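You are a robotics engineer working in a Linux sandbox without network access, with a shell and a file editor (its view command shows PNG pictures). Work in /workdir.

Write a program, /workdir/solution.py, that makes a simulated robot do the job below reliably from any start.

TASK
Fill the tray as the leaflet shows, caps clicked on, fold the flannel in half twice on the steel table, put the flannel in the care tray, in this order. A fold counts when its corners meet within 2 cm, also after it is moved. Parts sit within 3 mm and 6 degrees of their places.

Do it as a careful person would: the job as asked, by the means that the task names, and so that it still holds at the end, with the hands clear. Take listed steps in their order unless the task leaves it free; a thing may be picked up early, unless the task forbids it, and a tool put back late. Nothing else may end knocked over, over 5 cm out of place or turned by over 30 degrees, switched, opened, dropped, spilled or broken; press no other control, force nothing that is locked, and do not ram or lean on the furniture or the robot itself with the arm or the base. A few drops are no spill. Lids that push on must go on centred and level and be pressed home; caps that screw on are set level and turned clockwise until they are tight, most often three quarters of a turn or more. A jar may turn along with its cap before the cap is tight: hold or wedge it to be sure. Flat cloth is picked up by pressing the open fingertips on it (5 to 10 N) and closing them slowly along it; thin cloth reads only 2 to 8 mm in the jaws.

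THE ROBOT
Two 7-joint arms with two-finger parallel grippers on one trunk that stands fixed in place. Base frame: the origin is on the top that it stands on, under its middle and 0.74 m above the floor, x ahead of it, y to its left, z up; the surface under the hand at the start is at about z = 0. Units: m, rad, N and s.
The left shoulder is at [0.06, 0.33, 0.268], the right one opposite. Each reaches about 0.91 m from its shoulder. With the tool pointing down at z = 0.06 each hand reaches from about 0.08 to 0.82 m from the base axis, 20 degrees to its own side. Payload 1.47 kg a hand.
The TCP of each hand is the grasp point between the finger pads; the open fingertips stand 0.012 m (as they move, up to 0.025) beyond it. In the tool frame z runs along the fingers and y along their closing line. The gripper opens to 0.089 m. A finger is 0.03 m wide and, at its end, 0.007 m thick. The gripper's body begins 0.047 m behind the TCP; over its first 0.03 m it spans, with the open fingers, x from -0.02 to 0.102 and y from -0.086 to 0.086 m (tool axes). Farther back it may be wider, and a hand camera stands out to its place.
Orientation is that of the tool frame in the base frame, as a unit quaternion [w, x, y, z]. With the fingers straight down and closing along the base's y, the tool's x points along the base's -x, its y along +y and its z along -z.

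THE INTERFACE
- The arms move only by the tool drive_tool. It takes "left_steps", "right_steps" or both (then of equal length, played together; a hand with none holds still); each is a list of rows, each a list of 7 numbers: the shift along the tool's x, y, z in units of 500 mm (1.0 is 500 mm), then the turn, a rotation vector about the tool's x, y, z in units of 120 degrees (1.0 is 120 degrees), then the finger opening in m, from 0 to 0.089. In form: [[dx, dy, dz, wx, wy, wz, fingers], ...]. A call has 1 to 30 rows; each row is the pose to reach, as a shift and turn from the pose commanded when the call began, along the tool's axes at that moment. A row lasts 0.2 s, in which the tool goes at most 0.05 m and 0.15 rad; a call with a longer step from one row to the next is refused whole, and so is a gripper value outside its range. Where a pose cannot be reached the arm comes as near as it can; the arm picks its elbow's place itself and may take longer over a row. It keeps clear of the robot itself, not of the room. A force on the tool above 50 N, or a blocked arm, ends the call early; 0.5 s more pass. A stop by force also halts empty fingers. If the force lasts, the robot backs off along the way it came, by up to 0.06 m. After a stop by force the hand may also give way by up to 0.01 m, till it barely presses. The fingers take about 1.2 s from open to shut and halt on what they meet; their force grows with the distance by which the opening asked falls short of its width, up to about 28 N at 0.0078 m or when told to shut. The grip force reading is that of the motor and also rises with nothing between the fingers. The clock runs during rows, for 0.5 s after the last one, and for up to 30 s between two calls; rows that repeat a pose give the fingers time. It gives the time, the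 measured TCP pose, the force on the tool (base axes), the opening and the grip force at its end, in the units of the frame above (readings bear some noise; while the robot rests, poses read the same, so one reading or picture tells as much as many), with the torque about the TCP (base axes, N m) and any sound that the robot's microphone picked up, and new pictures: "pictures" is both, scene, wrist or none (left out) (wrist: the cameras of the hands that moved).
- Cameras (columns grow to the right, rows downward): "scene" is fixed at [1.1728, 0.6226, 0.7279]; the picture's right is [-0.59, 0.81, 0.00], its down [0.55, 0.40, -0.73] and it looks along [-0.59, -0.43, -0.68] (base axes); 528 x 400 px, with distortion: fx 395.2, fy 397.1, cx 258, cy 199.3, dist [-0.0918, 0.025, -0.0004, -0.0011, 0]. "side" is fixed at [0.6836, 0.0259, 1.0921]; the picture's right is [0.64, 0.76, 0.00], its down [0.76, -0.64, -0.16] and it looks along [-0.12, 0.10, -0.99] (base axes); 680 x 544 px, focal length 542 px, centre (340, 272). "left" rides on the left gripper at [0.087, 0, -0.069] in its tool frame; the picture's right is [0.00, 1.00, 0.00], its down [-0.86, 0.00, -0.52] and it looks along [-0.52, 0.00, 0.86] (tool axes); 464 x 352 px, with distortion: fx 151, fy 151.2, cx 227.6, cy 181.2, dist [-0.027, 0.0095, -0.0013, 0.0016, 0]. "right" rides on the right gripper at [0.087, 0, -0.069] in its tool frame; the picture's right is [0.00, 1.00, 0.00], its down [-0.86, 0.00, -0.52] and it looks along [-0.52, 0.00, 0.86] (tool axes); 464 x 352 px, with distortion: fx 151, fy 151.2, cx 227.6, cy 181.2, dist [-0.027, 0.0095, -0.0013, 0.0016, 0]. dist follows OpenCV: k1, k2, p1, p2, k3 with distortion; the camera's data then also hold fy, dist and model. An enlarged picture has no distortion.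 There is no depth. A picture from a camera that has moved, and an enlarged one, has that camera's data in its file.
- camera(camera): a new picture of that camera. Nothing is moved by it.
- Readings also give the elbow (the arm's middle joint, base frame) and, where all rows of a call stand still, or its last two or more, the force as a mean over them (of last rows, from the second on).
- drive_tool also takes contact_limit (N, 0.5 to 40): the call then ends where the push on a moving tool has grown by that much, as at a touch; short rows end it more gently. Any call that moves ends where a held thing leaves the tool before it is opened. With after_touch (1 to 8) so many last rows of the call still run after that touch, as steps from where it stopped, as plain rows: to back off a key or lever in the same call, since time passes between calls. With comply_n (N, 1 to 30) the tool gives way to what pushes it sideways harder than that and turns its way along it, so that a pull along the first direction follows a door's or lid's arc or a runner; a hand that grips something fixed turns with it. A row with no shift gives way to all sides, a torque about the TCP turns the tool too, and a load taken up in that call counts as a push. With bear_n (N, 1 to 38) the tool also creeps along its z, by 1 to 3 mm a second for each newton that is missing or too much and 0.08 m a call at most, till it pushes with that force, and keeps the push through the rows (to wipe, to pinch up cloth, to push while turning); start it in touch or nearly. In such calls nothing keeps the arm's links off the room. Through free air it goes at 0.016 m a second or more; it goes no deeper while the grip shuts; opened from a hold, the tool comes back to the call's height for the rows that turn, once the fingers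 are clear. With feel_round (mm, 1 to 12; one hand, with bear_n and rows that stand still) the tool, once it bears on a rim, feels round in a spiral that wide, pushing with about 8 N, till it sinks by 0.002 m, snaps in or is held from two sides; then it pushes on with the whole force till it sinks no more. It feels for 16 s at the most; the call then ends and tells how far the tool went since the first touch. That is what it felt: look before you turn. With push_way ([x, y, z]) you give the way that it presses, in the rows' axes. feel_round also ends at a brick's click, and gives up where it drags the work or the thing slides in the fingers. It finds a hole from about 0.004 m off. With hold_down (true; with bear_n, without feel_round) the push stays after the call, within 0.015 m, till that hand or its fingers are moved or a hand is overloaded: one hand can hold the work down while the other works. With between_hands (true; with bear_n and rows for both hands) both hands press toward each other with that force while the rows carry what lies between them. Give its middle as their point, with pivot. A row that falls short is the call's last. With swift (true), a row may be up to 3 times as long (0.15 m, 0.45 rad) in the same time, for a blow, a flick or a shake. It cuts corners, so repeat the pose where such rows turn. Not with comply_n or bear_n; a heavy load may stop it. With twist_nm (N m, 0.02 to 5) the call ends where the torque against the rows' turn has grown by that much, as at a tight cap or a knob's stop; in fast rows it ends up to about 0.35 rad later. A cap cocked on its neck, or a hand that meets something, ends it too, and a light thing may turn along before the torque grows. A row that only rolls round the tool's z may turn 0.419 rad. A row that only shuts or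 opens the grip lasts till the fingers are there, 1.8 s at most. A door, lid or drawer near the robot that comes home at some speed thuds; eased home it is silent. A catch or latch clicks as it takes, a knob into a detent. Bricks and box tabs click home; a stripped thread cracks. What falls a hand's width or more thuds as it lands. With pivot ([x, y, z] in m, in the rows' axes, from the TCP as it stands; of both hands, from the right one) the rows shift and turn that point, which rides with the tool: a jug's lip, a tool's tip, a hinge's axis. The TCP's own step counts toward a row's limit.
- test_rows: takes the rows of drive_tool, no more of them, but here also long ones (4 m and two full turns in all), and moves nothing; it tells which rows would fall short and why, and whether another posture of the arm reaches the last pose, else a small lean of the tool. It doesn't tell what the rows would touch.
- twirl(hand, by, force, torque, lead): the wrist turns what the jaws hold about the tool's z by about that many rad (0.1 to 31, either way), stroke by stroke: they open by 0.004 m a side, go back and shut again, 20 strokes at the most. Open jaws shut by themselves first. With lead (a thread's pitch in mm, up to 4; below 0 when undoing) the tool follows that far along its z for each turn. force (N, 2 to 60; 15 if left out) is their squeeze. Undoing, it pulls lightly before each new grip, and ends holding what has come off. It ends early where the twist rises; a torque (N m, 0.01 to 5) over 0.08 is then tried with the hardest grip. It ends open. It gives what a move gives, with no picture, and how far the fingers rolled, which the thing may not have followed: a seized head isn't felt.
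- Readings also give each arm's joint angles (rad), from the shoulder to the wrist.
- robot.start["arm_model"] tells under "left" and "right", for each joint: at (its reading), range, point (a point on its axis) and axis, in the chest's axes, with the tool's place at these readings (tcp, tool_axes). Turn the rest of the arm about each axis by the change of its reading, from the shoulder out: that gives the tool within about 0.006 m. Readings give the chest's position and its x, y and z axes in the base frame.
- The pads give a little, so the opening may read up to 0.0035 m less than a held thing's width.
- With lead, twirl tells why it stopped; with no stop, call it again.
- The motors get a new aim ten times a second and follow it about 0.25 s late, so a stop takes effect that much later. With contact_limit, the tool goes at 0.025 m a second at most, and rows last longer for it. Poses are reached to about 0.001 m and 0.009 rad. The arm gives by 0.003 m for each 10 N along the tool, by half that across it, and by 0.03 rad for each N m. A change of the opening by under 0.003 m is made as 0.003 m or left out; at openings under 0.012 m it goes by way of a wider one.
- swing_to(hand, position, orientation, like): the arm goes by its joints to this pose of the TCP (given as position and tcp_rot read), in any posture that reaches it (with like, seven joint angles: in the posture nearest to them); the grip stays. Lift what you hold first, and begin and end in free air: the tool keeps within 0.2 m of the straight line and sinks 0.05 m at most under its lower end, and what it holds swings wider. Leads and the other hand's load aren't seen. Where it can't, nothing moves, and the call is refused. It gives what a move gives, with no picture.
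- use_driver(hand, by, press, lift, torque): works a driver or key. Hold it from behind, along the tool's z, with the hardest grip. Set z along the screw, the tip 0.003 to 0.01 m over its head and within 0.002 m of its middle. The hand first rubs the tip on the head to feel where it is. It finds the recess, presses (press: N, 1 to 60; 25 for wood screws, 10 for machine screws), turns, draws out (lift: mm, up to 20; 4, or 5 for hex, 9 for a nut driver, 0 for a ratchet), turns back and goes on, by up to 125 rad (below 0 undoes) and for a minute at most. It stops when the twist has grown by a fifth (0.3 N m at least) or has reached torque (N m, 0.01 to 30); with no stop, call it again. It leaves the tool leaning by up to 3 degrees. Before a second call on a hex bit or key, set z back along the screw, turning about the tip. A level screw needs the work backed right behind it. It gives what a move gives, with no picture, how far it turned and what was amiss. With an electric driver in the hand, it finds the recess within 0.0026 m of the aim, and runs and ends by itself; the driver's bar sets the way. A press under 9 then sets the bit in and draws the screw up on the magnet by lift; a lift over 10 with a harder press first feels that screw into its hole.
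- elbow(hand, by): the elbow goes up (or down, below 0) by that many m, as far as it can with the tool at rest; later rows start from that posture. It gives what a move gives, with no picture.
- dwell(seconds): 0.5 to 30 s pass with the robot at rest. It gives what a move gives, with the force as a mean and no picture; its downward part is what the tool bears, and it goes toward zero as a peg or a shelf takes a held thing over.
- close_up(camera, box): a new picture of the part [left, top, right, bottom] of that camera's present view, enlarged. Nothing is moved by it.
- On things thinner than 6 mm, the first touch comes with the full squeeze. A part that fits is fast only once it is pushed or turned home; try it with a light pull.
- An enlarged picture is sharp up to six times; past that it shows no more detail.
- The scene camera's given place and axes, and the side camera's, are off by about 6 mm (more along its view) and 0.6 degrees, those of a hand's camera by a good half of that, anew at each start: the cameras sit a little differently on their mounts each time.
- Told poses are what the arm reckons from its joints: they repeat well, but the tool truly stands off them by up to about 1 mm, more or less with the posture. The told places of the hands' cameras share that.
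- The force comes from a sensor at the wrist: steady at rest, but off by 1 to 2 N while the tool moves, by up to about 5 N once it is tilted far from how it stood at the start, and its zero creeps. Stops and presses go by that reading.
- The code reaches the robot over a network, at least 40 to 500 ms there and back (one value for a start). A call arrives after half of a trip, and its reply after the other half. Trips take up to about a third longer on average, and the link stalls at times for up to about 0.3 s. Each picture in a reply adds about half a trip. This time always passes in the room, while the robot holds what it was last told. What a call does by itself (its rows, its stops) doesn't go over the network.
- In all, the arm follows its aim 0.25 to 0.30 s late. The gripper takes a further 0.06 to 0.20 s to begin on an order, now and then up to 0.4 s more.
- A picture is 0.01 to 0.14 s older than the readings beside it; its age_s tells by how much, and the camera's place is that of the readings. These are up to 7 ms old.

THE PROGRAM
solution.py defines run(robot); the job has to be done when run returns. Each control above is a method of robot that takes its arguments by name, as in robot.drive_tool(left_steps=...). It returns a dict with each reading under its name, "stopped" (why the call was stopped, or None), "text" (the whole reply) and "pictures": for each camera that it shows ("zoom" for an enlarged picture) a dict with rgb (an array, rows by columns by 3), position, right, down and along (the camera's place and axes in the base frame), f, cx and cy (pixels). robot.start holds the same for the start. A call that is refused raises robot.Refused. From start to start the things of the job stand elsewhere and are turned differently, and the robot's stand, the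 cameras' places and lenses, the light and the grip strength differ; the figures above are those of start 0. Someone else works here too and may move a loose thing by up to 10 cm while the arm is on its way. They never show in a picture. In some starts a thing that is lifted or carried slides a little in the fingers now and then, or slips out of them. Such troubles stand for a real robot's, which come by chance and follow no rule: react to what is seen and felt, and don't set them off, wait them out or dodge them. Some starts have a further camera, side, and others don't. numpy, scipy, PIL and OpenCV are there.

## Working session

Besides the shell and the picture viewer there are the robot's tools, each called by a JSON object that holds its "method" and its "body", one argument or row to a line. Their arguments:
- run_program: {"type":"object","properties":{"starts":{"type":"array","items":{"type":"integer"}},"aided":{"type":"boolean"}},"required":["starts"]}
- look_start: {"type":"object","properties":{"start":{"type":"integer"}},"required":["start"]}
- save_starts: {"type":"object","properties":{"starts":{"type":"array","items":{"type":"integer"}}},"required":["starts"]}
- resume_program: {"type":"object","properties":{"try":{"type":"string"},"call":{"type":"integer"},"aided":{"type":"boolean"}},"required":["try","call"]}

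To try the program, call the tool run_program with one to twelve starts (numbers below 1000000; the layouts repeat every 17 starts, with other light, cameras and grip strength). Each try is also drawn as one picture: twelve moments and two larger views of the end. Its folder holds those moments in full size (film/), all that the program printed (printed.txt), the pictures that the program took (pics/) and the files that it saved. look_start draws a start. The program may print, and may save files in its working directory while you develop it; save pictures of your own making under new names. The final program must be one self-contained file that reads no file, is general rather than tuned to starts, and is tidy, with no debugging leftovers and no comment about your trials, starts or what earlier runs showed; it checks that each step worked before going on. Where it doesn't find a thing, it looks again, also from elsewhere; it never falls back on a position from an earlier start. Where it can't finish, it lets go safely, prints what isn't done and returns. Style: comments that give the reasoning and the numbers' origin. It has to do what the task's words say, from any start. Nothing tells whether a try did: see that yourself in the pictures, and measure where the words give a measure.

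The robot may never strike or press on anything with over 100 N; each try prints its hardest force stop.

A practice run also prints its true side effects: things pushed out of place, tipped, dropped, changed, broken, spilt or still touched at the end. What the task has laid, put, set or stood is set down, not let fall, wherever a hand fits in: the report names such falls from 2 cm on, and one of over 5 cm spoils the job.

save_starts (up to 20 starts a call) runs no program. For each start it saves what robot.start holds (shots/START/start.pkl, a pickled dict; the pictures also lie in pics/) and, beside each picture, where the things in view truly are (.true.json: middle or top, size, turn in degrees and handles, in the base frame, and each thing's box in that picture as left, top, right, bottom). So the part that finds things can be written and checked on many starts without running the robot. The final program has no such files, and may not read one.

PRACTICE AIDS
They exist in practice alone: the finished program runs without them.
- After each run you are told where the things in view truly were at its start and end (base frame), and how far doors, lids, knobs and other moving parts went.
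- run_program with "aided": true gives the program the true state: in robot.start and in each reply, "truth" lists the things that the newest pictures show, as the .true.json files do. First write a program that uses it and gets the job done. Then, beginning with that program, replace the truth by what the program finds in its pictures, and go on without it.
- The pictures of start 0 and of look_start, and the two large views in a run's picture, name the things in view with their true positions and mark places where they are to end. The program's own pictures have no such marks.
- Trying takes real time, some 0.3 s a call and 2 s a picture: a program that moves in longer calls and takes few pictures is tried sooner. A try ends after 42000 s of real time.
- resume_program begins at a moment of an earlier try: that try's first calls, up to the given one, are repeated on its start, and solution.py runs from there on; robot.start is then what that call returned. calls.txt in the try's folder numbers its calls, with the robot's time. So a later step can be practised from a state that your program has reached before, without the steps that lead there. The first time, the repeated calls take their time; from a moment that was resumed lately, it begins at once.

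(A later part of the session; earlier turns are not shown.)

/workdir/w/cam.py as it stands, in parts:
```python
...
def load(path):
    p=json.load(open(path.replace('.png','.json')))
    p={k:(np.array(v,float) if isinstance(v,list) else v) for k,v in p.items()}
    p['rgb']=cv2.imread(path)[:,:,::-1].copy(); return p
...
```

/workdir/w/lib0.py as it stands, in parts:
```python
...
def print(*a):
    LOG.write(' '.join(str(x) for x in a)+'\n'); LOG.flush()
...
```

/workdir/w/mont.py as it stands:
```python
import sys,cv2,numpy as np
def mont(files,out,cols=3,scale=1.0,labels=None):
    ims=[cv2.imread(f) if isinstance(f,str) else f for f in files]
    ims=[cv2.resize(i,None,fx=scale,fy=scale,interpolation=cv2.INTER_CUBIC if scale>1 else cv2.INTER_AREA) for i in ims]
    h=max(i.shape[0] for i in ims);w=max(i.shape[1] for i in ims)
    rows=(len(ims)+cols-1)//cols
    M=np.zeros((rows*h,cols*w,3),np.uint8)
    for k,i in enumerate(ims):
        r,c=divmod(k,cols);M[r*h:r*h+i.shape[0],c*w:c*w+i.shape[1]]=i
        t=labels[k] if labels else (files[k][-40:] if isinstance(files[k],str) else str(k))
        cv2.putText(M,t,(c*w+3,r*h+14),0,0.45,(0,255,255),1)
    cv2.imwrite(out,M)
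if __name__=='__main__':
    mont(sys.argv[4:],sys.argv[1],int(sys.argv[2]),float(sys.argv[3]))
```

```bash
cd /workdir; for s in 1 2 3 4 6 7 9 10 11 12 15 16; do echo "== $s"; cut -c1-210 runs/008_start$s/log.txt | grep -v "^pinch None" | grep -v "^f1up\|^f2up\|^hang\|^end" ; done
```

```text
== 1
swivel -26
STOP stopped in row 16 (left hand): the force on the tool passed its limit at 89 N (the readings are from after the stop); the commanded pose is now the measured one
prep done 47.4 -19
variant 1 ap
heap t 49 uvz [[397, -383, 5], [412, -182, 18], [616, -127, 7], [654, -305, 3]] 0.6 0.052 w 0.0888 0.0611 sw 13
left 3 bis [-174.  -84.  -90.]
right 2 bis [-47.  43. 180.]
pinch stopped in row 16 (right hand): the arm was blocked (hand on the other arm); the commanded pose is now the measured one dt 5.6 z0 [np.float64(0.1679), np.float64(0.1621)] [('left', 0.0, array([ 655., -274
lost
hw 0.1572305448408636 [ 0.  -0.3  0.3] [ 0.2  0.3 -0.1]
taut t 72 uvz [[397, -383, 5], [412, -182, 18], [616, -127, 7], [654, -305, 3]] 0.6 0.052 w 0.0 0.0 sw -50
laid t 76 uvz [[397, -383, 5], [412, -182, 18], [616, -127, 7], [654, -305, 3]] 0.6 0.052 w 0.0 0.0 sw -39
flat t 85 uvz [[397, -383, 5], [412, -182, 18], [616, -127, 7], [654, -305, 3]] 0.6 0.052 w 0.0888 0.0585 sw -62
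left 3 bis [nan nan nan]
right 2 bis [nan nan nan]
pinch stopped in row 6 (left hand): the held thing left the tool; the commanded pose is now the measured one dt 2.1 z0 [np.float64(0.0288), np.float64(0.0327)] [('left', 0.0355, array([ 240., -149.]), np.float6
lost
hw 0.1570183973798013 [ 0.2 -0.6  0.2] [-0.2 -0.3  0.3]
taut t 101 uvz [[397, -383, 5], [412, -182, 18], [616, -127, 7], [654, -305, 3]] 0.6 0.052 w 0.0 0.0 sw -40
laid t 106 uvz [[397, -383, 5], [412, -182, 18], [616, -127, 7], [654, -305, 3]] 0.6 0.052 w 0.0 0.0 sw -30
flat t 110 uvz [[397, -383, 5], [412, -182, 18], [616, -127, 7], [654, -305, 3]] 0.6 0.052 w 0.0884 0.0588 sw 32
== 2
swivel -26
prep done 23.6 -16
variant 2 bp
heap t 27 uvz [[76, -269, 3], [181, -246, 3], [318, -218, 32], [137, -402, 3]] 0.38 0.053 w 0.0889 0.0595 sw 9
left 2 bis [-85.   5. -90.]
right 3 bis [101.  11.  -0.]
STOP stopped in row 4 (left hand): the force on the tool changed by as much as was asked; the commanded pose now lies on the row's line, as far along as the tool got
hw 0.12251199145898373 [-0.9 -1.  -0.2] [ 0.9  0.7 -0.3]
taut t 54 uvz [[20, -8, 103], [289, 63, 90], [291, -15, 363], [42, -17, 345]] 0.26 0.363 w 0.0028 0.0063 sw 43
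laid t 59 uvz [[1, -88, 5], [298, -80, 3], [289, -350, 32], [42, -351, 15]] 0.98 0.032 w 0.0028 0.0063 sw -21
flat t 64 uvz [[1, -88, 5], [298, -80, 3], [308, -373, 6], [19, -378, 3]] 1.0 0.013 w 0.0889 0.0588 sw 17
f1down t 78 uvz [[3, -85, 5], [299, -83, 3], [298, -129, 22], [5, -135, 18]] 0.5 0.036 w 0.0112 0.0105 sw 12
fold1 t 84 uvz [[4, -84, 5], [300, -82, 3], [298, -68, 3], [5, -87, 21]] 0.51 0.021 w 0.0889 0.0584 sw -6
f2down t 102 uvz [[219, -88, 29], [303, -81, 3], [301, -67, 3], [228, -82, 39]] 0.25 0.045 w 0.0889 0.0109 sw 14
fold2 t 109 uvz [[298, -76, 20], [303, -81, 3], [300, -66, 3], [313, -77, 14]] 0.27 0.04 w 0.0889 0.0605 sw 16
== 3
swivel -26
prep done 69.3 -14
variant 3 ct
heap t 73 uvz [[90, -185, 3], [192, -152, 3], [311, -106, 3], [165, -301, 3]] 0.35 0.057 w 0.0887 0.06 sw -1
left 2 bis [-74.  16. -90.]
right 3 bis [113.  23.   0.]
STOP stopped in row 3 (left hand): the force on the tool changed by as much as was asked; the commanded pose now lies on the row's line, as far along as the tool got
hw 0.11579905302652879 [-0.8 -0.8  0.1] [ 0.7  1.  -0.1]
taut t 113 uvz [[72, 21, 108], [356, 52, 88], [355, -17, 346], [124, -16, 346]] 0.24 0.368 w 0.0035 0.0047 sw 39
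laid t 117 uvz [[72, -95, 7], [368, -83, 3], [354, -354, 17], [122, -352, 16]] 0.96 0.037 w 0.0035 0.0047 sw -16
flat t 122 uvz [[73, -94, 7], [368, -83, 3], [379, -375, 3], [94, -387, 3]] 1.0 0.01 w 0.0887 0.0587 sw 13
f1down t 136 uvz [[73, -93, 8], [368, -85, 3], [372, -140, 29], [81, -154, 21]] 0.52 0.042 w 0.0073 0.0047 sw -5
fold1 t 142 uvz [[74, -90, 7], [368, -83, 3], [373, -91, 14], [81, -97, 24]] 0.52 0.024 w 0.0867 0.0585 sw -27
f2down t 159 uvz [[253, -88, 79], [368, -84, 3], [375, -92, 14], [271, -91, 88]] 0.28 0.088 w 0.0867 0.0092 sw 2
fold2 t 162 uvz [[331, -85, 21], [368, -84, 3], [374, -91, 11], [347, -91, 15]] 0.28 0.039 w 0.0867 0.06 sw 2
== 4
swivel -30
prep done 31.7 -24
variant 4 dm
heap t 35 uvz [[40, -298, 3], [134, -257, 2], [213, -162, 11], [103, -395, 16]] 0.24 0.077 w 0.0888 0.0596 sw 7
left 2 bis [nan nan nan]
right 3 bis [130.  40.   0.]
lost
hw 0.15705466253752184 [-0.4  0.3 -0.4] [-0.1 -0.4 -0.4]
taut t 61 uvz [[148, -5, 107], [99, -147, 4], [44, -64, 114], [86, -71, 349]] 0.15 0.366 w 0.0 0.0056 sw 44
laid t 66 uvz [[133, -156, 25], [102, -180, 3], [40, -185, 10], [86, -405, 18]] 0.39 0.036 w 0.0 0.0056 sw -29
flat t 70 uvz [[133, -154, 24], [102, -180, 3], [40, -185, 10], [113, -441, 21]] 0.4 0.039 w 0.0888 0.0596 sw 25
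left 3 bis [ 124. -146.  -90.]
right 2 bis [-148.  122.    0.]
STOP stopped in row 9 (left hand): the force on the tool passed its limit at 84 N (the readings are from after the stop) (hand on the other arm); the commanded pose is now the measured one
lost
hw 0.1574427390067871 [-0.4  0.2 -0.3] [ 0.  -0.8 -0.3]
taut t 90 uvz [[133, -154, 24], [102, -180, 3], [40, -185, 10], [113, -441, 21]] 0.4 0.039 w 0.0 0.0 sw 61
laid t 94 uvz [[133, -154, 24], [102, -180, 3], [40, -185, 10], [113, -441, 21]] 0.4 0.039 w 0.0 0.0 sw 44
flat t 100 uvz [[133, -154, 24], [102, -180, 3], [40, -185, 10], [113, -441, 19]] 0.4 0.039 w 0.0888 0.058 sw 31
== 6
swivel -27
prep done 43.1 -16
variant 6 em
heap t 47 uvz [[83, -251, 3], [163, -184, 3], [270, -75, 3], [221, -341, 3]] 0.38 0.048 w 0.0888 0.0592 sw 4
left 2 bis [-53.  37. -90.]
right 3 bis [143.  53.   0.]
STOP stopped in row 4 (left hand): the force on the tool changed by as much as was asked; the commanded pose now lies on the row's line, as far along as the tool got
hw 0.1222641010026416 [-0.7 -0.6 -0.2] [ 0.9  0.9 -0.2]
taut t 67 uvz [[74, -50, 101], [363, -6, 84], [359, -68, 345], [118, -67, 344]] 0.25 0.363 w 0.0035 0.0045 sw 39
laid t 71 uvz [[81, -135, 4], [378, -132, 3], [360, -404, 15], [120, -402, 15]] 0.98 0.033 w 0.0035 0.0045 sw -24
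flat t 76 uvz [[81, -135, 4], [377, -132, 3], [382, -423, 3], [97, -429, 3]] 1.0 0.01 w 0.0883 0.06 sw 19
f1down t 98 uvz [[85, -279, 8], [382, -267, 9], [387, -280, 5], [93, -288, 4]] 0.49 0.028 w 0.0045 0.0045 sw 43
fold1 t 104 uvz [[86, -277, 9], [383, -267, 9], [387, -280, 5], [94, -285, 4]] 0.5 0.031 w 0.0888 0.0595 sw 24
f2down t 124 uvz [[205, -266, 3], [243, -274, 11], [269, -284, 3], [223, -276, 3]] 0.27 0.045 w 0.0888 0.008 sw 34
fold2 t 129 uvz [[214, -264, 3], [254, -272, 10], [279, -283, 3], [232, -276, 3]] 0.3 0.033 w 0.0888 0.06 sw 11
== 7
swivel -26
prep done 20.9 -23
variant 7 fp
heap t 24 uvz [[64, -233, 3], [173, -236, 3], [288, -191, 3], [101, -292, 19]] 0.24 0.078 w 0.0888 0.0612 sw 5
left 2 bis [-65.  25. -90.]
right 3 bis [ 32. -58.   0.]
STOP stopped in row 3 (left hand): the force on the tool changed by as much as was asked; the commanded pose now lies on the row's line, as far along as the tool got
hw 0.11445390585246623 [-3.6 -3.1 -0.2] [ 3.5  3.  -0.3]
taut t 48 uvz [[89, -45, 100], [366, -26, 62], [322, -48, 342], [117, -7, 359]] 0.16 0.359 w 0.0024 0.0024 sw 46
laid t 52 uvz [[75, -133, 6], [371, -108, 3], [325, -385, 11], [117, -344, 32]] 0.84 0.032 w 0.0028 0.0024 sw -21
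flat t 58 uvz [[75, -132, 6], [372, -109, 3], [332, -391, 3], [109, -424, 3]] 0.96 0.021 w 0.0888 0.0588 sw 18
f1down t 70 uvz [[81, -136, 6], [375, -93, 3], [328, -144, 13], [127, -171, 12]] 0.45 0.035 w 0.0068 0.0064 sw 3
fold1 t 76 uvz [[85, -133, 6], [381, -97, 3], [347, -173, 14], [132, -170, 13]] 0.44 0.032 w 0.0888 0.06 sw 12
f2down t 92 uvz [[271, -148, 58], [379, -95, 3], [356, -175, 13], [348, -185, 49]] 0.24 0.062 w 0.0888 0.0104 sw 11
fold2 t 98 uvz [[342, -120, 48], [364, -100, 3], [336, -177, 13], [350, -182, 30]] 0.25 0.048 w 0.0888 0.06 sw 23
== 9
swivel -27
prep done 60.4 -16
variant 9 at
heap t 64 uvz [[64, -201, 3], [152, -117, 3], [227, -25, 3], [196, -271, 3]] 0.36 0.052 w 0.0887 0.0608 sw -9
left 2 bis [-42.  48. -90.]
right 3 bis [146.  56.  -0.]
STOP stopped in row 4 (right hand): the force on the tool changed by as much as was asked; the commanded pose now lies on the row's line, as far along as the tool got
hw 0.11993195272182088 [-1.1 -1.4 -0.3] [ 1.4  1.  -0.1]
taut t 87 uvz [[76, 55, 97], [358, 96, 89], [359, 33, 346], [119, 35, 346]] 0.18 0.362 w 0.0036 0.0049 sw 68
laid t 91 uvz [[79, -38, 6], [377, -30, 3], [357, -302, 16], [120, -301, 16]] 0.98 0.033 w 0.0036 0.0049 sw -24
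flat t 97 uvz [[79, -38, 6], [377, -30, 3], [384, -323, 3], [98, -331, 3]] 1.0 0.011 w 0.0884 0.0605 sw 25
f1down t 113 uvz [[81, -59, 6], [378, -49, 3], [379, -102, 24], [88, -110, 18]] 0.5 0.039 w 0.0049 0.0108 sw 24
fold1 t 119 uvz [[81, -59, 5], [378, -51, 3], [377, -43, 13], [85, -64, 24]] 0.51 0.024 w 0.0887 0.0589 sw -2
f2down t 138 uvz [[291, -54, 41], [378, -52, 3], [377, -43, 12], [303, -54, 49]] 0.26 0.053 w 0.0887 0.0088 sw 9
STOP stopped in row 3 (left hand): the arm was blocked (arm near the other arm); the commanded pose is now the measured one
fold2 t 143 uvz [[354, -67, 21], [372, -75, 3], [373, -66, 10], [368, -74, 15]] 0.27 0.034 w 0.0887 0.0599 sw 9
== 10
swivel -30
prep done 59.6 18
variant 10 bm
heap t 63 uvz [[103, -175, 3], [196, -90, 3], [281, 4, 3], [250, -249, 3]] 0.38 0.053 w 0.087 0.0601 sw -6
left 2 bis [-46.  44. -90.]
right 3 bis [144.  54.  -0.]
STOP stopped in row 4 (left hand): the force on the tool changed by as much as was asked; the commanded pose now lies on the row's line, as far along as the tool got
hw 0.11904680454645258 [-1.  -1.3 -0.5] [ 1.4  0.9 -0.4]
taut t 88 uvz [[79, 95, 99], [368, 88, 85], [358, 33, 345], [120, 34, 344]] 0.2 0.363 w 0.0035 0.0043 sw 133
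STOP stopped in row 13 (left hand): the arm was blocked (forearm on something outside); the commanded pose is now the measured one
laid t 92 uvz [[75, -4, 6], [371, 18, 3], [360, -224, 89], [120, -216, 74]] 0.83 0.1 w 0.0035 0.0043 sw 93
flat t 98 uvz [[75, -4, 6], [371, 18, 3], [395, -276, 3], [106, -297, 3]] 1.0 0.01 w 0.0889 0.0605 sw 85
STOP stopped in row 16 (left hand): the arm was blocked (forearm on something outside); the commanded pose is now the measured one
pinch stopped in row 13 (left hand): the arm was blocked (forearm on something outside); the commanded pose is now the measured one dt 3.5 z0 [np.float64(0.0995), np.float64(0.0818)] [('left', 0.0, array([ 377.
STOP stopped in row 3 (left hand): the arm was blocked; the commanded pose is now the measured one
f1down t 113 uvz [[75, -4, 6], [371, 18, 3], [395, -276, 3], [106, -297, 3]] 1.0 0.01 w 0.0 0.0 sw 94
fold1 t 120 uvz [[75, -4, 6], [371, 18, 3], [395, -276, 3], [106, -297, 3]] 1.0 0.01 w 0.0889 0.0585 sw 56
f2down t 147 uvz [[211, 18, 3], [227, 15, 5], [330, -112, 3], [129, -136, 3]] 0.37 0.047 w 0.0889 0.0055 sw 69
fold2 t 155 uvz [[211, 19, 3], [226, 16, 5], [330, -112, 3], [129, -136, 3]] 0.39 0.049 w 0.0889 0.0601 sw 39
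== 11
swivel -27
prep done 21.4 -24
variant 11 cp
heap t 25 uvz [[74, -199, 3], [170, -163, 3], [292, -100, 21], [157, -322, 3]] 0.38 0.051 w 0.0887 0.0592 sw 4
left 2 bis [-73.  17. -90.]
right 3 bis [113.  23.   0.]
STOP stopped in row 4 (right hand): the force on the tool changed by as much as was asked; the commanded pose now lies on the row's line, as far along as the tool got
hw 0.12042614188250395 [-1.3 -0.8 -0.3] [ 1.1  1.1 -0.5]
taut t 44 uvz [[78, 7, 100], [368, 37, 85], [361, -15, 366], [120, -17, 344]] 0.25 0.366 w 0.0029 0.0043 sw 50
laid t 47 uvz [[82, -86, 6], [378, -84, 3], [361, -350, 36], [121, -353, 16]] 0.98 0.036 w 0.0029 0.0043 sw -24
flat t 53 uvz [[82, -86, 6], [378, -84, 3], [383, -375, 5], [95, -380, 3]] 1.0 0.011 w 0.0887 0.0596 sw 23
f1down t 67 uvz [[82, -88, 7], [378, -87, 3], [378, -145, 22], [87, -146, 21]] 0.51 0.042 w 0.0052 0.0049 sw -6
fold1 t 74 uvz [[82, -85, 6], [378, -87, 3], [378, -84, 13], [86, -91, 24]] 0.5 0.024 w 0.0871 0.0589 sw -7
f2down t 90 uvz [[300, -92, 36], [382, -86, 3], [382, -83, 12], [305, -93, 42]] 0.25 0.044 w 0.0868 0.0108 sw 6
fold2 t 96 uvz [[378, -86, 21], [382, -86, 3], [382, -83, 8], [393, -91, 12]] 0.26 0.036 w 0.0871 0.0605 sw 15
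== 12
swivel -26
prep done 21.5 -23
variant 12 dt
heap t 26 uvz [[113, -300, 3], [199, -219, 3], [283, -130, 3], [236, -375, 3]] 0.37 0.053 w 0.0864 0.0595 sw 7
left 2 bis [-48.  42. -90.]
right 3 bis [140.  50.  -0.]
STOP stopped in row 4 (right hand): the force on the tool changed by as much as was asked; the commanded pose now lies on the row's line, as far along as the tool got
hw 0.1202525050455365 [-1.4 -1.3 -0.2] [1.3 1.3 0. ]
taut t 46 uvz [[76, 54, 103], [359, 73, 94], [359, -19, 347], [117, -14, 345]] 0.28 0.363 w 0.0038 0.0045 sw 54
laid t 50 uvz [[84, -86, 6], [382, -83, 3], [357, -354, 17], [120, -350, 15]] 0.97 0.032 w 0.0038 0.0045 sw -27
flat t 55 uvz [[84, -86, 6], [382, -83, 3], [384, -375, 3], [98, -378, 3]] 1.0 0.011 w 0.089 0.0589 sw 26
f1down t 68 uvz [[85, -71, 6], [382, -78, 3], [336, -127, 19], [132, -128, 12]] 0.4 0.036 w 0.0048 0.0058 sw 12
fold1 t 74 uvz [[85, -72, 5], [382, -78, 3], [347, -128, 23], [93, -124, 15]] 0.41 0.041 w 0.089 0.0595 sw 28
f2down t 90 uvz [[238, -88, 51], [382, -78, 3], [370, -122, 16], [332, -144, 41]] 0.23 0.087 w 0.089 0.0083 sw 34
fold2 t 93 uvz [[323, -93, 46], [382, -78, 3], [371, -122, 16], [344, -134, 31]] 0.24 0.046 w 0.089 0.0602 sw 34
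== 15
swivel -26
prep done 25.4 -13
variant 15 ep
heap t 28 uvz [[81, -231, 3], [164, -134, 3], [238, -35, 3], [262, -279, 3]] 0.4 0.048 w 0.0888 0.0605 sw 5
left 3 bis [ 166. -104.  -90.]
right 2 bis [-36.  54. 180.]
STOP stopped in row 7 (left hand): the force on the tool passed its limit at 50 N (the readings are from after the stop) (hand on the other arm); the commanded pose is now the measured one
STOP stopped in row 9 (left hand): the force on the tool passed its limit at 56 N (the readings are from after the stop) (hand on the other arm); the commanded pose is now the measured one
lost
STOP stopped in row 2 (left hand): the force on the tool changed by as much as was asked (hand on the other arm); the commanded pose now lies on the row's line, as far along as the tool got
hw 0.07098099418093812 [-0.8  0.4  0. ] [ 0.7  0.5 -0.4]
STOP stopped in row 6 (left hand): the force on the tool passed its limit at 55 N (the readings are from after the stop) (hand on the other arm); the commanded pose is now the measured one
taut t 48 uvz [[81, -231, 3], [164, -134, 3], [238, -35, 3], [262, -279, 3]] 0.4 0.048 w 0.0 0.0 sw 18
STOP stopped in row 5 (left hand): the force on the tool passed its limit at 64 N (the readings are from after the stop) (hand on the other arm); the commanded pose is now the measured one
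laid t 50 uvz [[81, -231, 3], [164, -134, 3], [238, -35, 3], [262, -279, 3]] 0.4 0.048 w 0.0 0.0 sw 17
flat t 57 uvz [[81, -231, 3], [164, -134, 3], [238, -35, 3], [262, -279, 3]] 0.4 0.048 w 0.0867 0.0591 sw 3
left 3 bis [ 166. -104.  -90.]
right 2 bis [-36.  54. 180.]
STOP stopped in row 2 (left hand): the force on the tool passed its limit at 53 N (the readings are from after the stop) (hand on the other arm); the commanded pose is now the measured one
STOP stopped in row 9 (left hand): the force on the tool passed its limit at 65 N (the readings are from after the stop) (hand on the other arm); the commanded pose is now the measured one
lost
STOP stopped in row 2 (right hand): the force on the tool changed by as much as was asked (hand on the other arm); the commanded pose now lies on the row's line, as far along as the tool got
hw 0.05800106556446371 [-1.9 -0.3  0.2] [ 1.2  0.9 -0.5]
STOP stopped in row 8 (left hand): the force on the tool passed its limit at 66 N (the readings are from after the stop) (hand on the other arm); the commanded pose is now the measured one
taut t 76 uvz [[81, -231, 3], [164, -134, 3], [238, -35, 3], [262, -279, 3]] 0.4 0.048 w 0.0 0.0 sw 19
STOP stopped in row 7 (left hand): the force on the tool passed its limit at 62 N (the readings are from after the stop) (hand on the other arm); the commanded pose is now the measured one
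laid t 79 uvz [[81, -231, 3], [164, -134, 3], [238, -35, 3], [262, -279, 3]] 0.4 0.048 w 0.0 0.0 sw 11
flat t 86 uvz [[81, -231, 3], [164, -134, 3], [238, -35, 3], [262, -279, 3]] 0.4 0.048 w 0.0888 0.0591 sw 3
== 16
swivel -27
prep done 60.6 -17
variant 16 ft
heap t 64 uvz [[124, -176, 3], [221, -139, 3], [311, -57, 4], [171, -216, 11]] 0.24 0.08 w 0.0888 0.0588 sw 2
left 2 bis [-63.  27. -90.]
right 3 bis [ 52. -38.   0.]
STOP stopped in row 2 (left hand): the force on the tool changed by as much as was asked; the commanded pose now lies on the row's line, as far along as the tool got
hw 0.10628756791145094 [-4.9 -4.1 -0.1] [ 4.5  4.6 -0.4]
taut t 87 uvz [[77, -77, 198], [281, -54, 73], [332, -36, 338], [133, -16, 359]] 0.16 0.371 w 0.0022 0.0059 sw 41
laid t 91 uvz [[111, -211, 3], [303, -206, 3], [331, -372, 9], [134, -351, 31]] 0.67 0.043 w 0.0022 0.0059 sw -18
flat t 98 uvz [[106, -214, 3], [303, -207, 3], [379, -379, 3], [117, -334, 9]] 0.81 0.027 w 0.0888 0.0599 sw 15
left 2 bis [-174.  -84.  -90.]
right 3 bis [ 64. -26.   0.]
STOP stopped in row 3 (left hand): the force on the tool changed by as much as was asked; the commanded pose now lies on the row's line, as far along as the tool got
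hw 0.11430941991161662 [-2.1 -1.6 -0.1] [ 1.7  2.  -0.7]
taut t 118 uvz [[91, -49, 201], [260, -33, 112], [357, -15, 346], [126, -20, 352]] 0.21 0.365 w 0.0041 0.0052 sw 47
laid t 122 uvz [[80, -230, 3], [276, -114, 3], [356, -348, 15], [129, -354, 23]] 0.75 0.035 w 0.0041 0.0052 sw -21
flat t 129 uvz [[80, -231, 3], [276, -112, 3], [374, -368, 3], [97, -457, 1]] 0.88 0.031 w 0.0888 0.0603 sw 19
```

```bash
cd /workdir
ls runs/008_start11/; python3 w/mont.py w/m1.png 4 0.85 runs/008_start11/v_*.png
```

```text
calls.txt
data.pkl
film
film.png
log.txt
pics
printed.txt
solution.py
v_00_heap.png
v_01_pinchL.png
v_02_pinchR.png
v_03_hang.png
v_04_taut.png
v_05_laid.png
v_06_flat.png
v_07_f1pinch.png
v_08_f1up.png
v_09_f1down.png
v_10_fold1.png
v_11_f2pinch.png
v_12_f2up.png
v_13_f2down.png
v_14_fold2.png
v_15_end.png
```

View /workdir/w/m1.png

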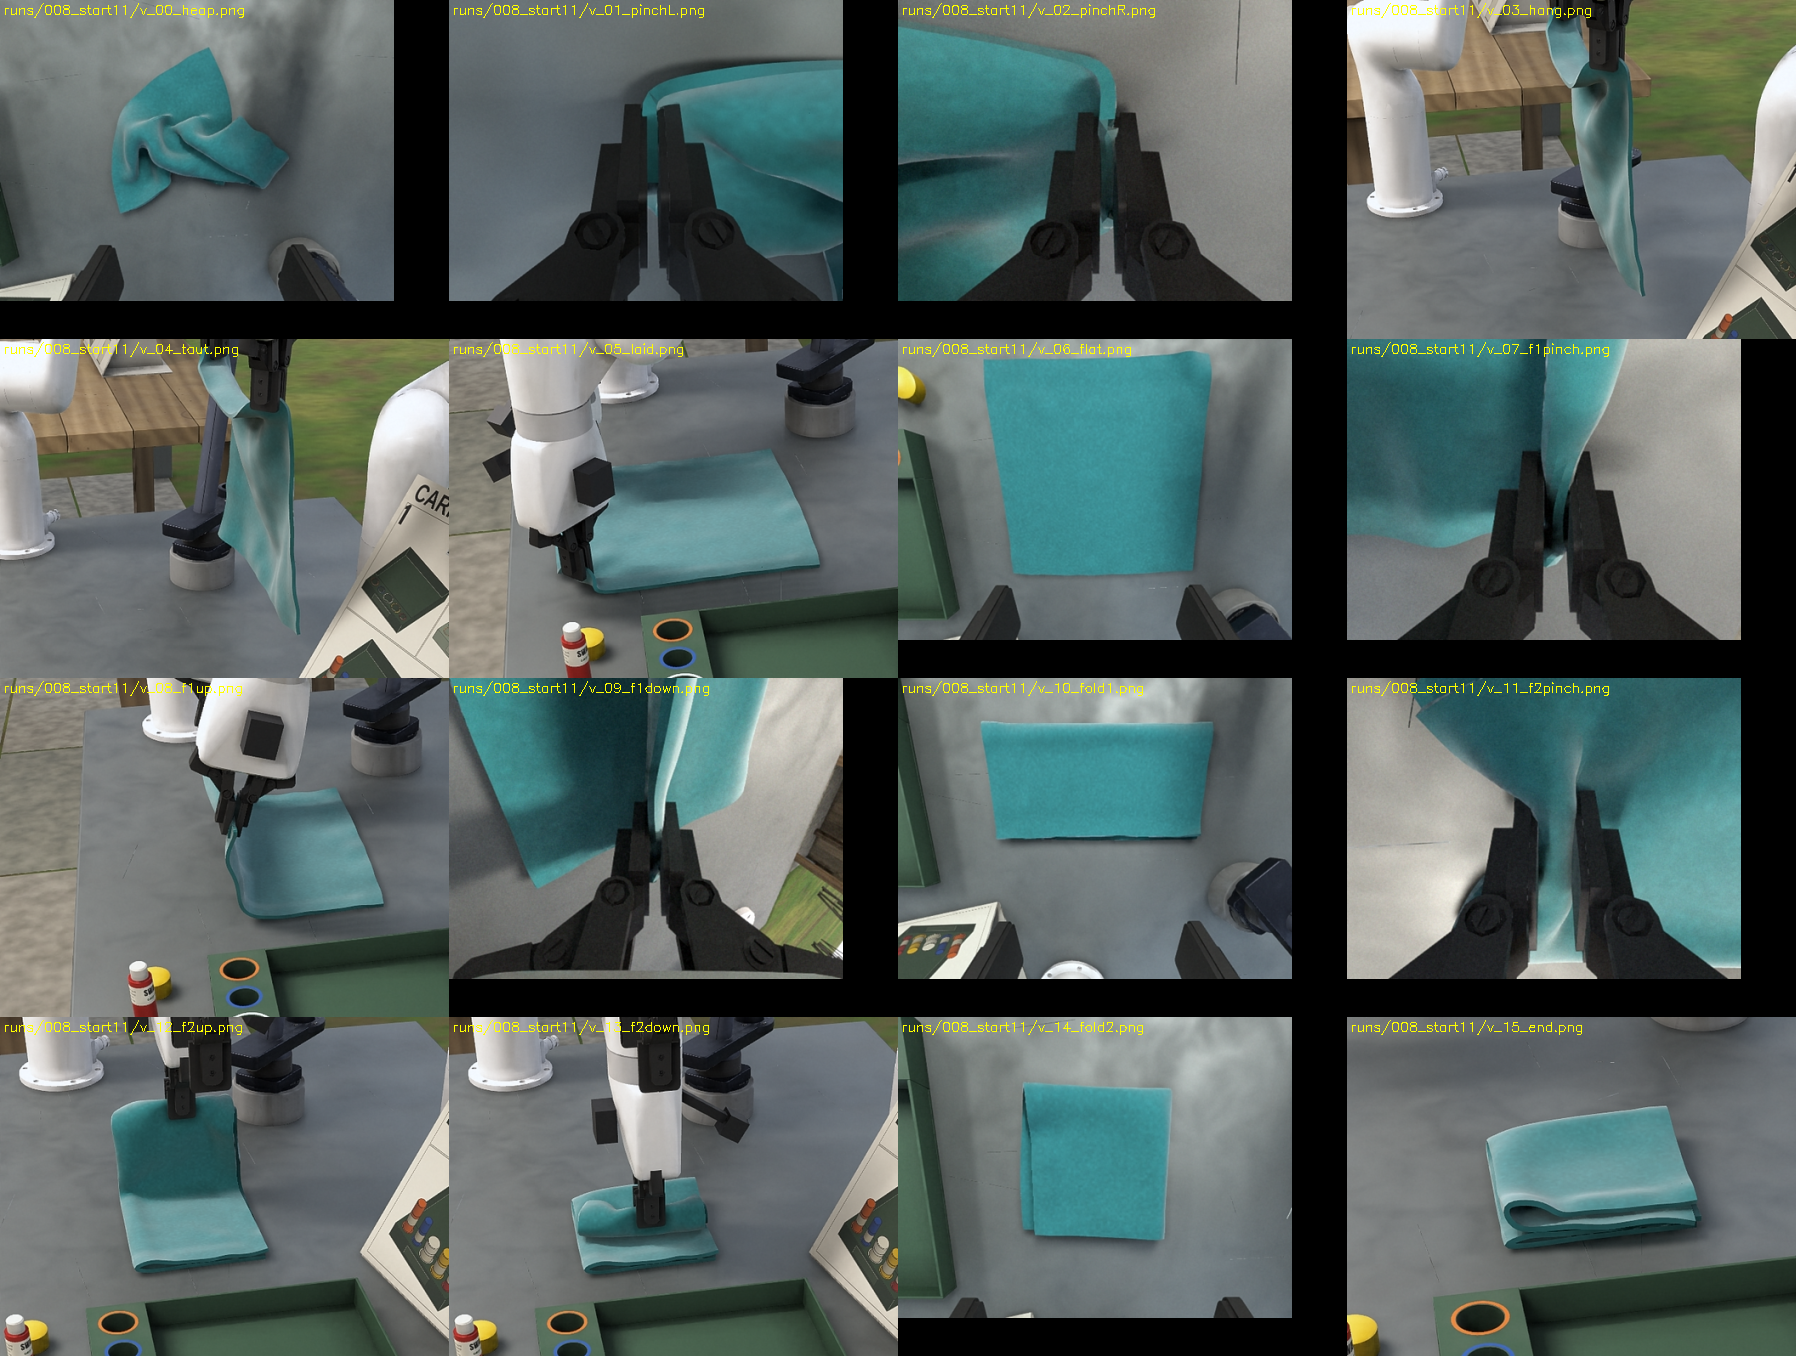

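```bash
cd /workdir; python3 - <<'E'
import sys,pickle; sys.path.insert(0,'w')
from mont import mont
import numpy as np
ims=[];lab=[]
for s in (18,22,28):
    L,t=pickle.load(open(f'runs/005_start{s}/log.pkl','rb'))
    print([ (d['tag'],d['pic']['rgb'].shape[:2],round(d['pic']['f'])) for d in L])
    for d in L:
        if d['tag'] in('survey1','survey1z','survey2z'): ims.append(d['pic']['rgb'][:,:,::-1].copy()); lab.append(f"{s} {d['tag']}")
mont(ims,'w/m1.png',3,1.2,lab)
E
```

```text
[('survey1', (352, 464), 151), ('survey1z', (354, 464), 232), ('flA', (354, 464), 348), ('flB', (354, 464), 326), ('survey2', (352, 464), 151), ('survey2z', (354, 464), 232), ('row0', (354, 464), 414), ('row1', (354, 464), 313), ('row2', (354, 464), 318), ('white cap', (354, 464), 907), ('wound gel jar', (354, 464), 904), ('swab tube', (354, 464), 774), ('blue cap', (354, 464), 905)]
[('survey1', (352, 464), 151), ('survey1z', (354, 464), 232), ('flA', (354, 464), 345), ('flB', (354, 464), 325), ('survey2', (352, 464), 151), ('survey2z', (354, 464), 232), ('row0', (354, 464), 411), ('row1', (354, 464), 313), ('row2', (354, 464), 318), ('white cap', (354, 464), 895), ('wound gel jar', (354, 464), 905), ('swab tube', (354, 464), 800), ('blue cap', (354, 464), 905)]
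[('survey1', (352, 464), 151), ('survey1z', (354, 464), 232), ('flA', (354, 464), 350), ('flB', (354, 464), 330), ('survey2', (352, 464), 151), ('survey2z', (354, 464), 232), ('row0', (354, 464), 411), ('row1', (354, 464), 312), ('row2', (354, 464), 318), ('white cap', (354, 464), 905), ('wound gel jar', (354, 464), 884), ('swab tube', (354, 464), 775), ('blue cap', (354, 464), 893)]
```

View /workdir/w/m1.png

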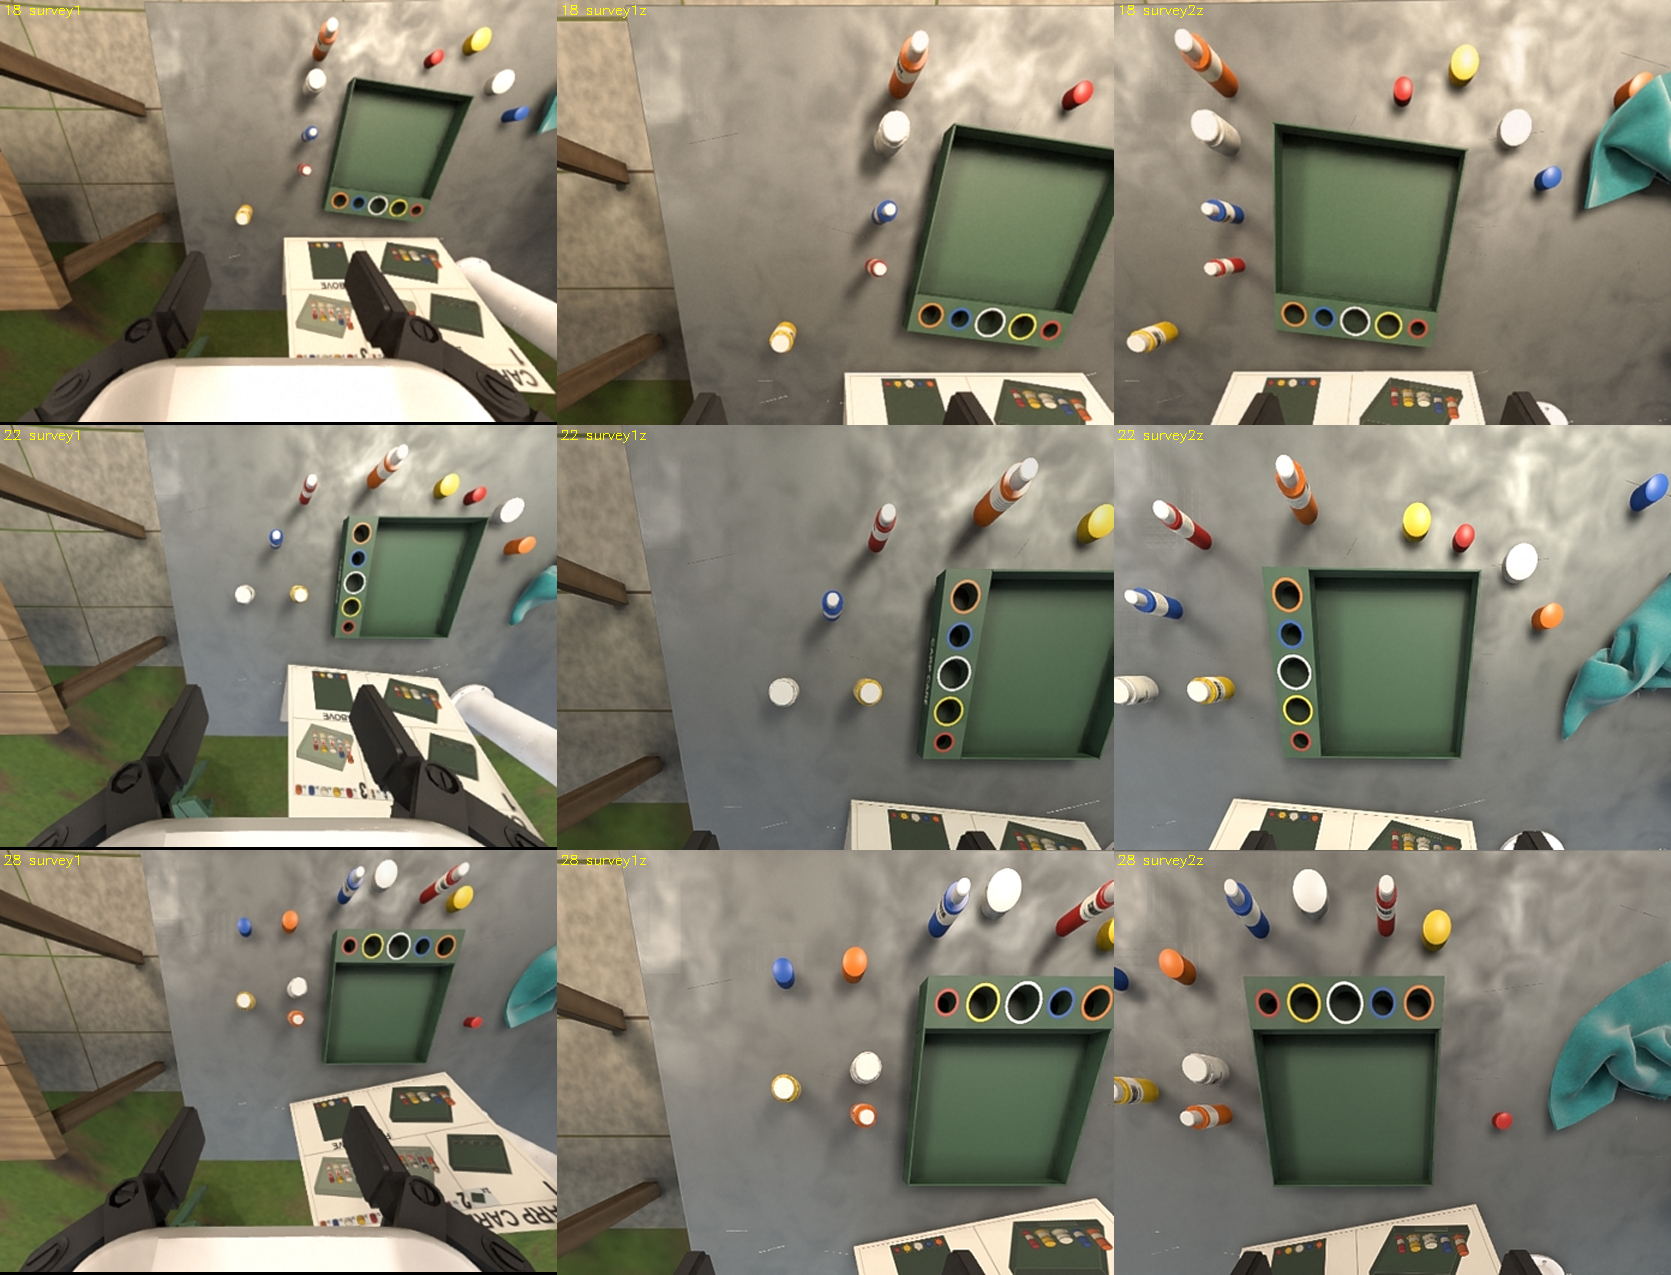

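```bash
cd /workdir; python3 - <<'E'
import sys,pickle; sys.path.insert(0,'w')
from mont import mont
import numpy as np
ims=[];lab=[]
for s in (18,19,32):
    L,t=pickle.load(open(f'runs/005_start{s}/log.pkl','rb'))
    for d in L[6:7]+L[9:]: ims.append(d['pic']['rgb'][:,:,::-1].copy()); lab.append(f"{s} {d['tag']}")
import cv2
ims+= [cv2.imread('shots/1/pics/000_side.png')[100:452,100:564] if cv2.imread('shots/1/pics/000_side.png') is not None else ims[0], cv2.imread('shots/1/pics/000_right.png')]; lab+=['side1','right1']
L,t=pickle.load(open(f'runs/005_start18/log.pkl','rb')); ims+=[L[2]['pic']['rgb'][:,:,::-1].copy(),L[3]['pic']['rgb'][:,:,::-1].copy()]; lab+=['a','b']
mont(ims,'w/m1.png',5,0.8,lab)
E
```

```text
(no output)
```

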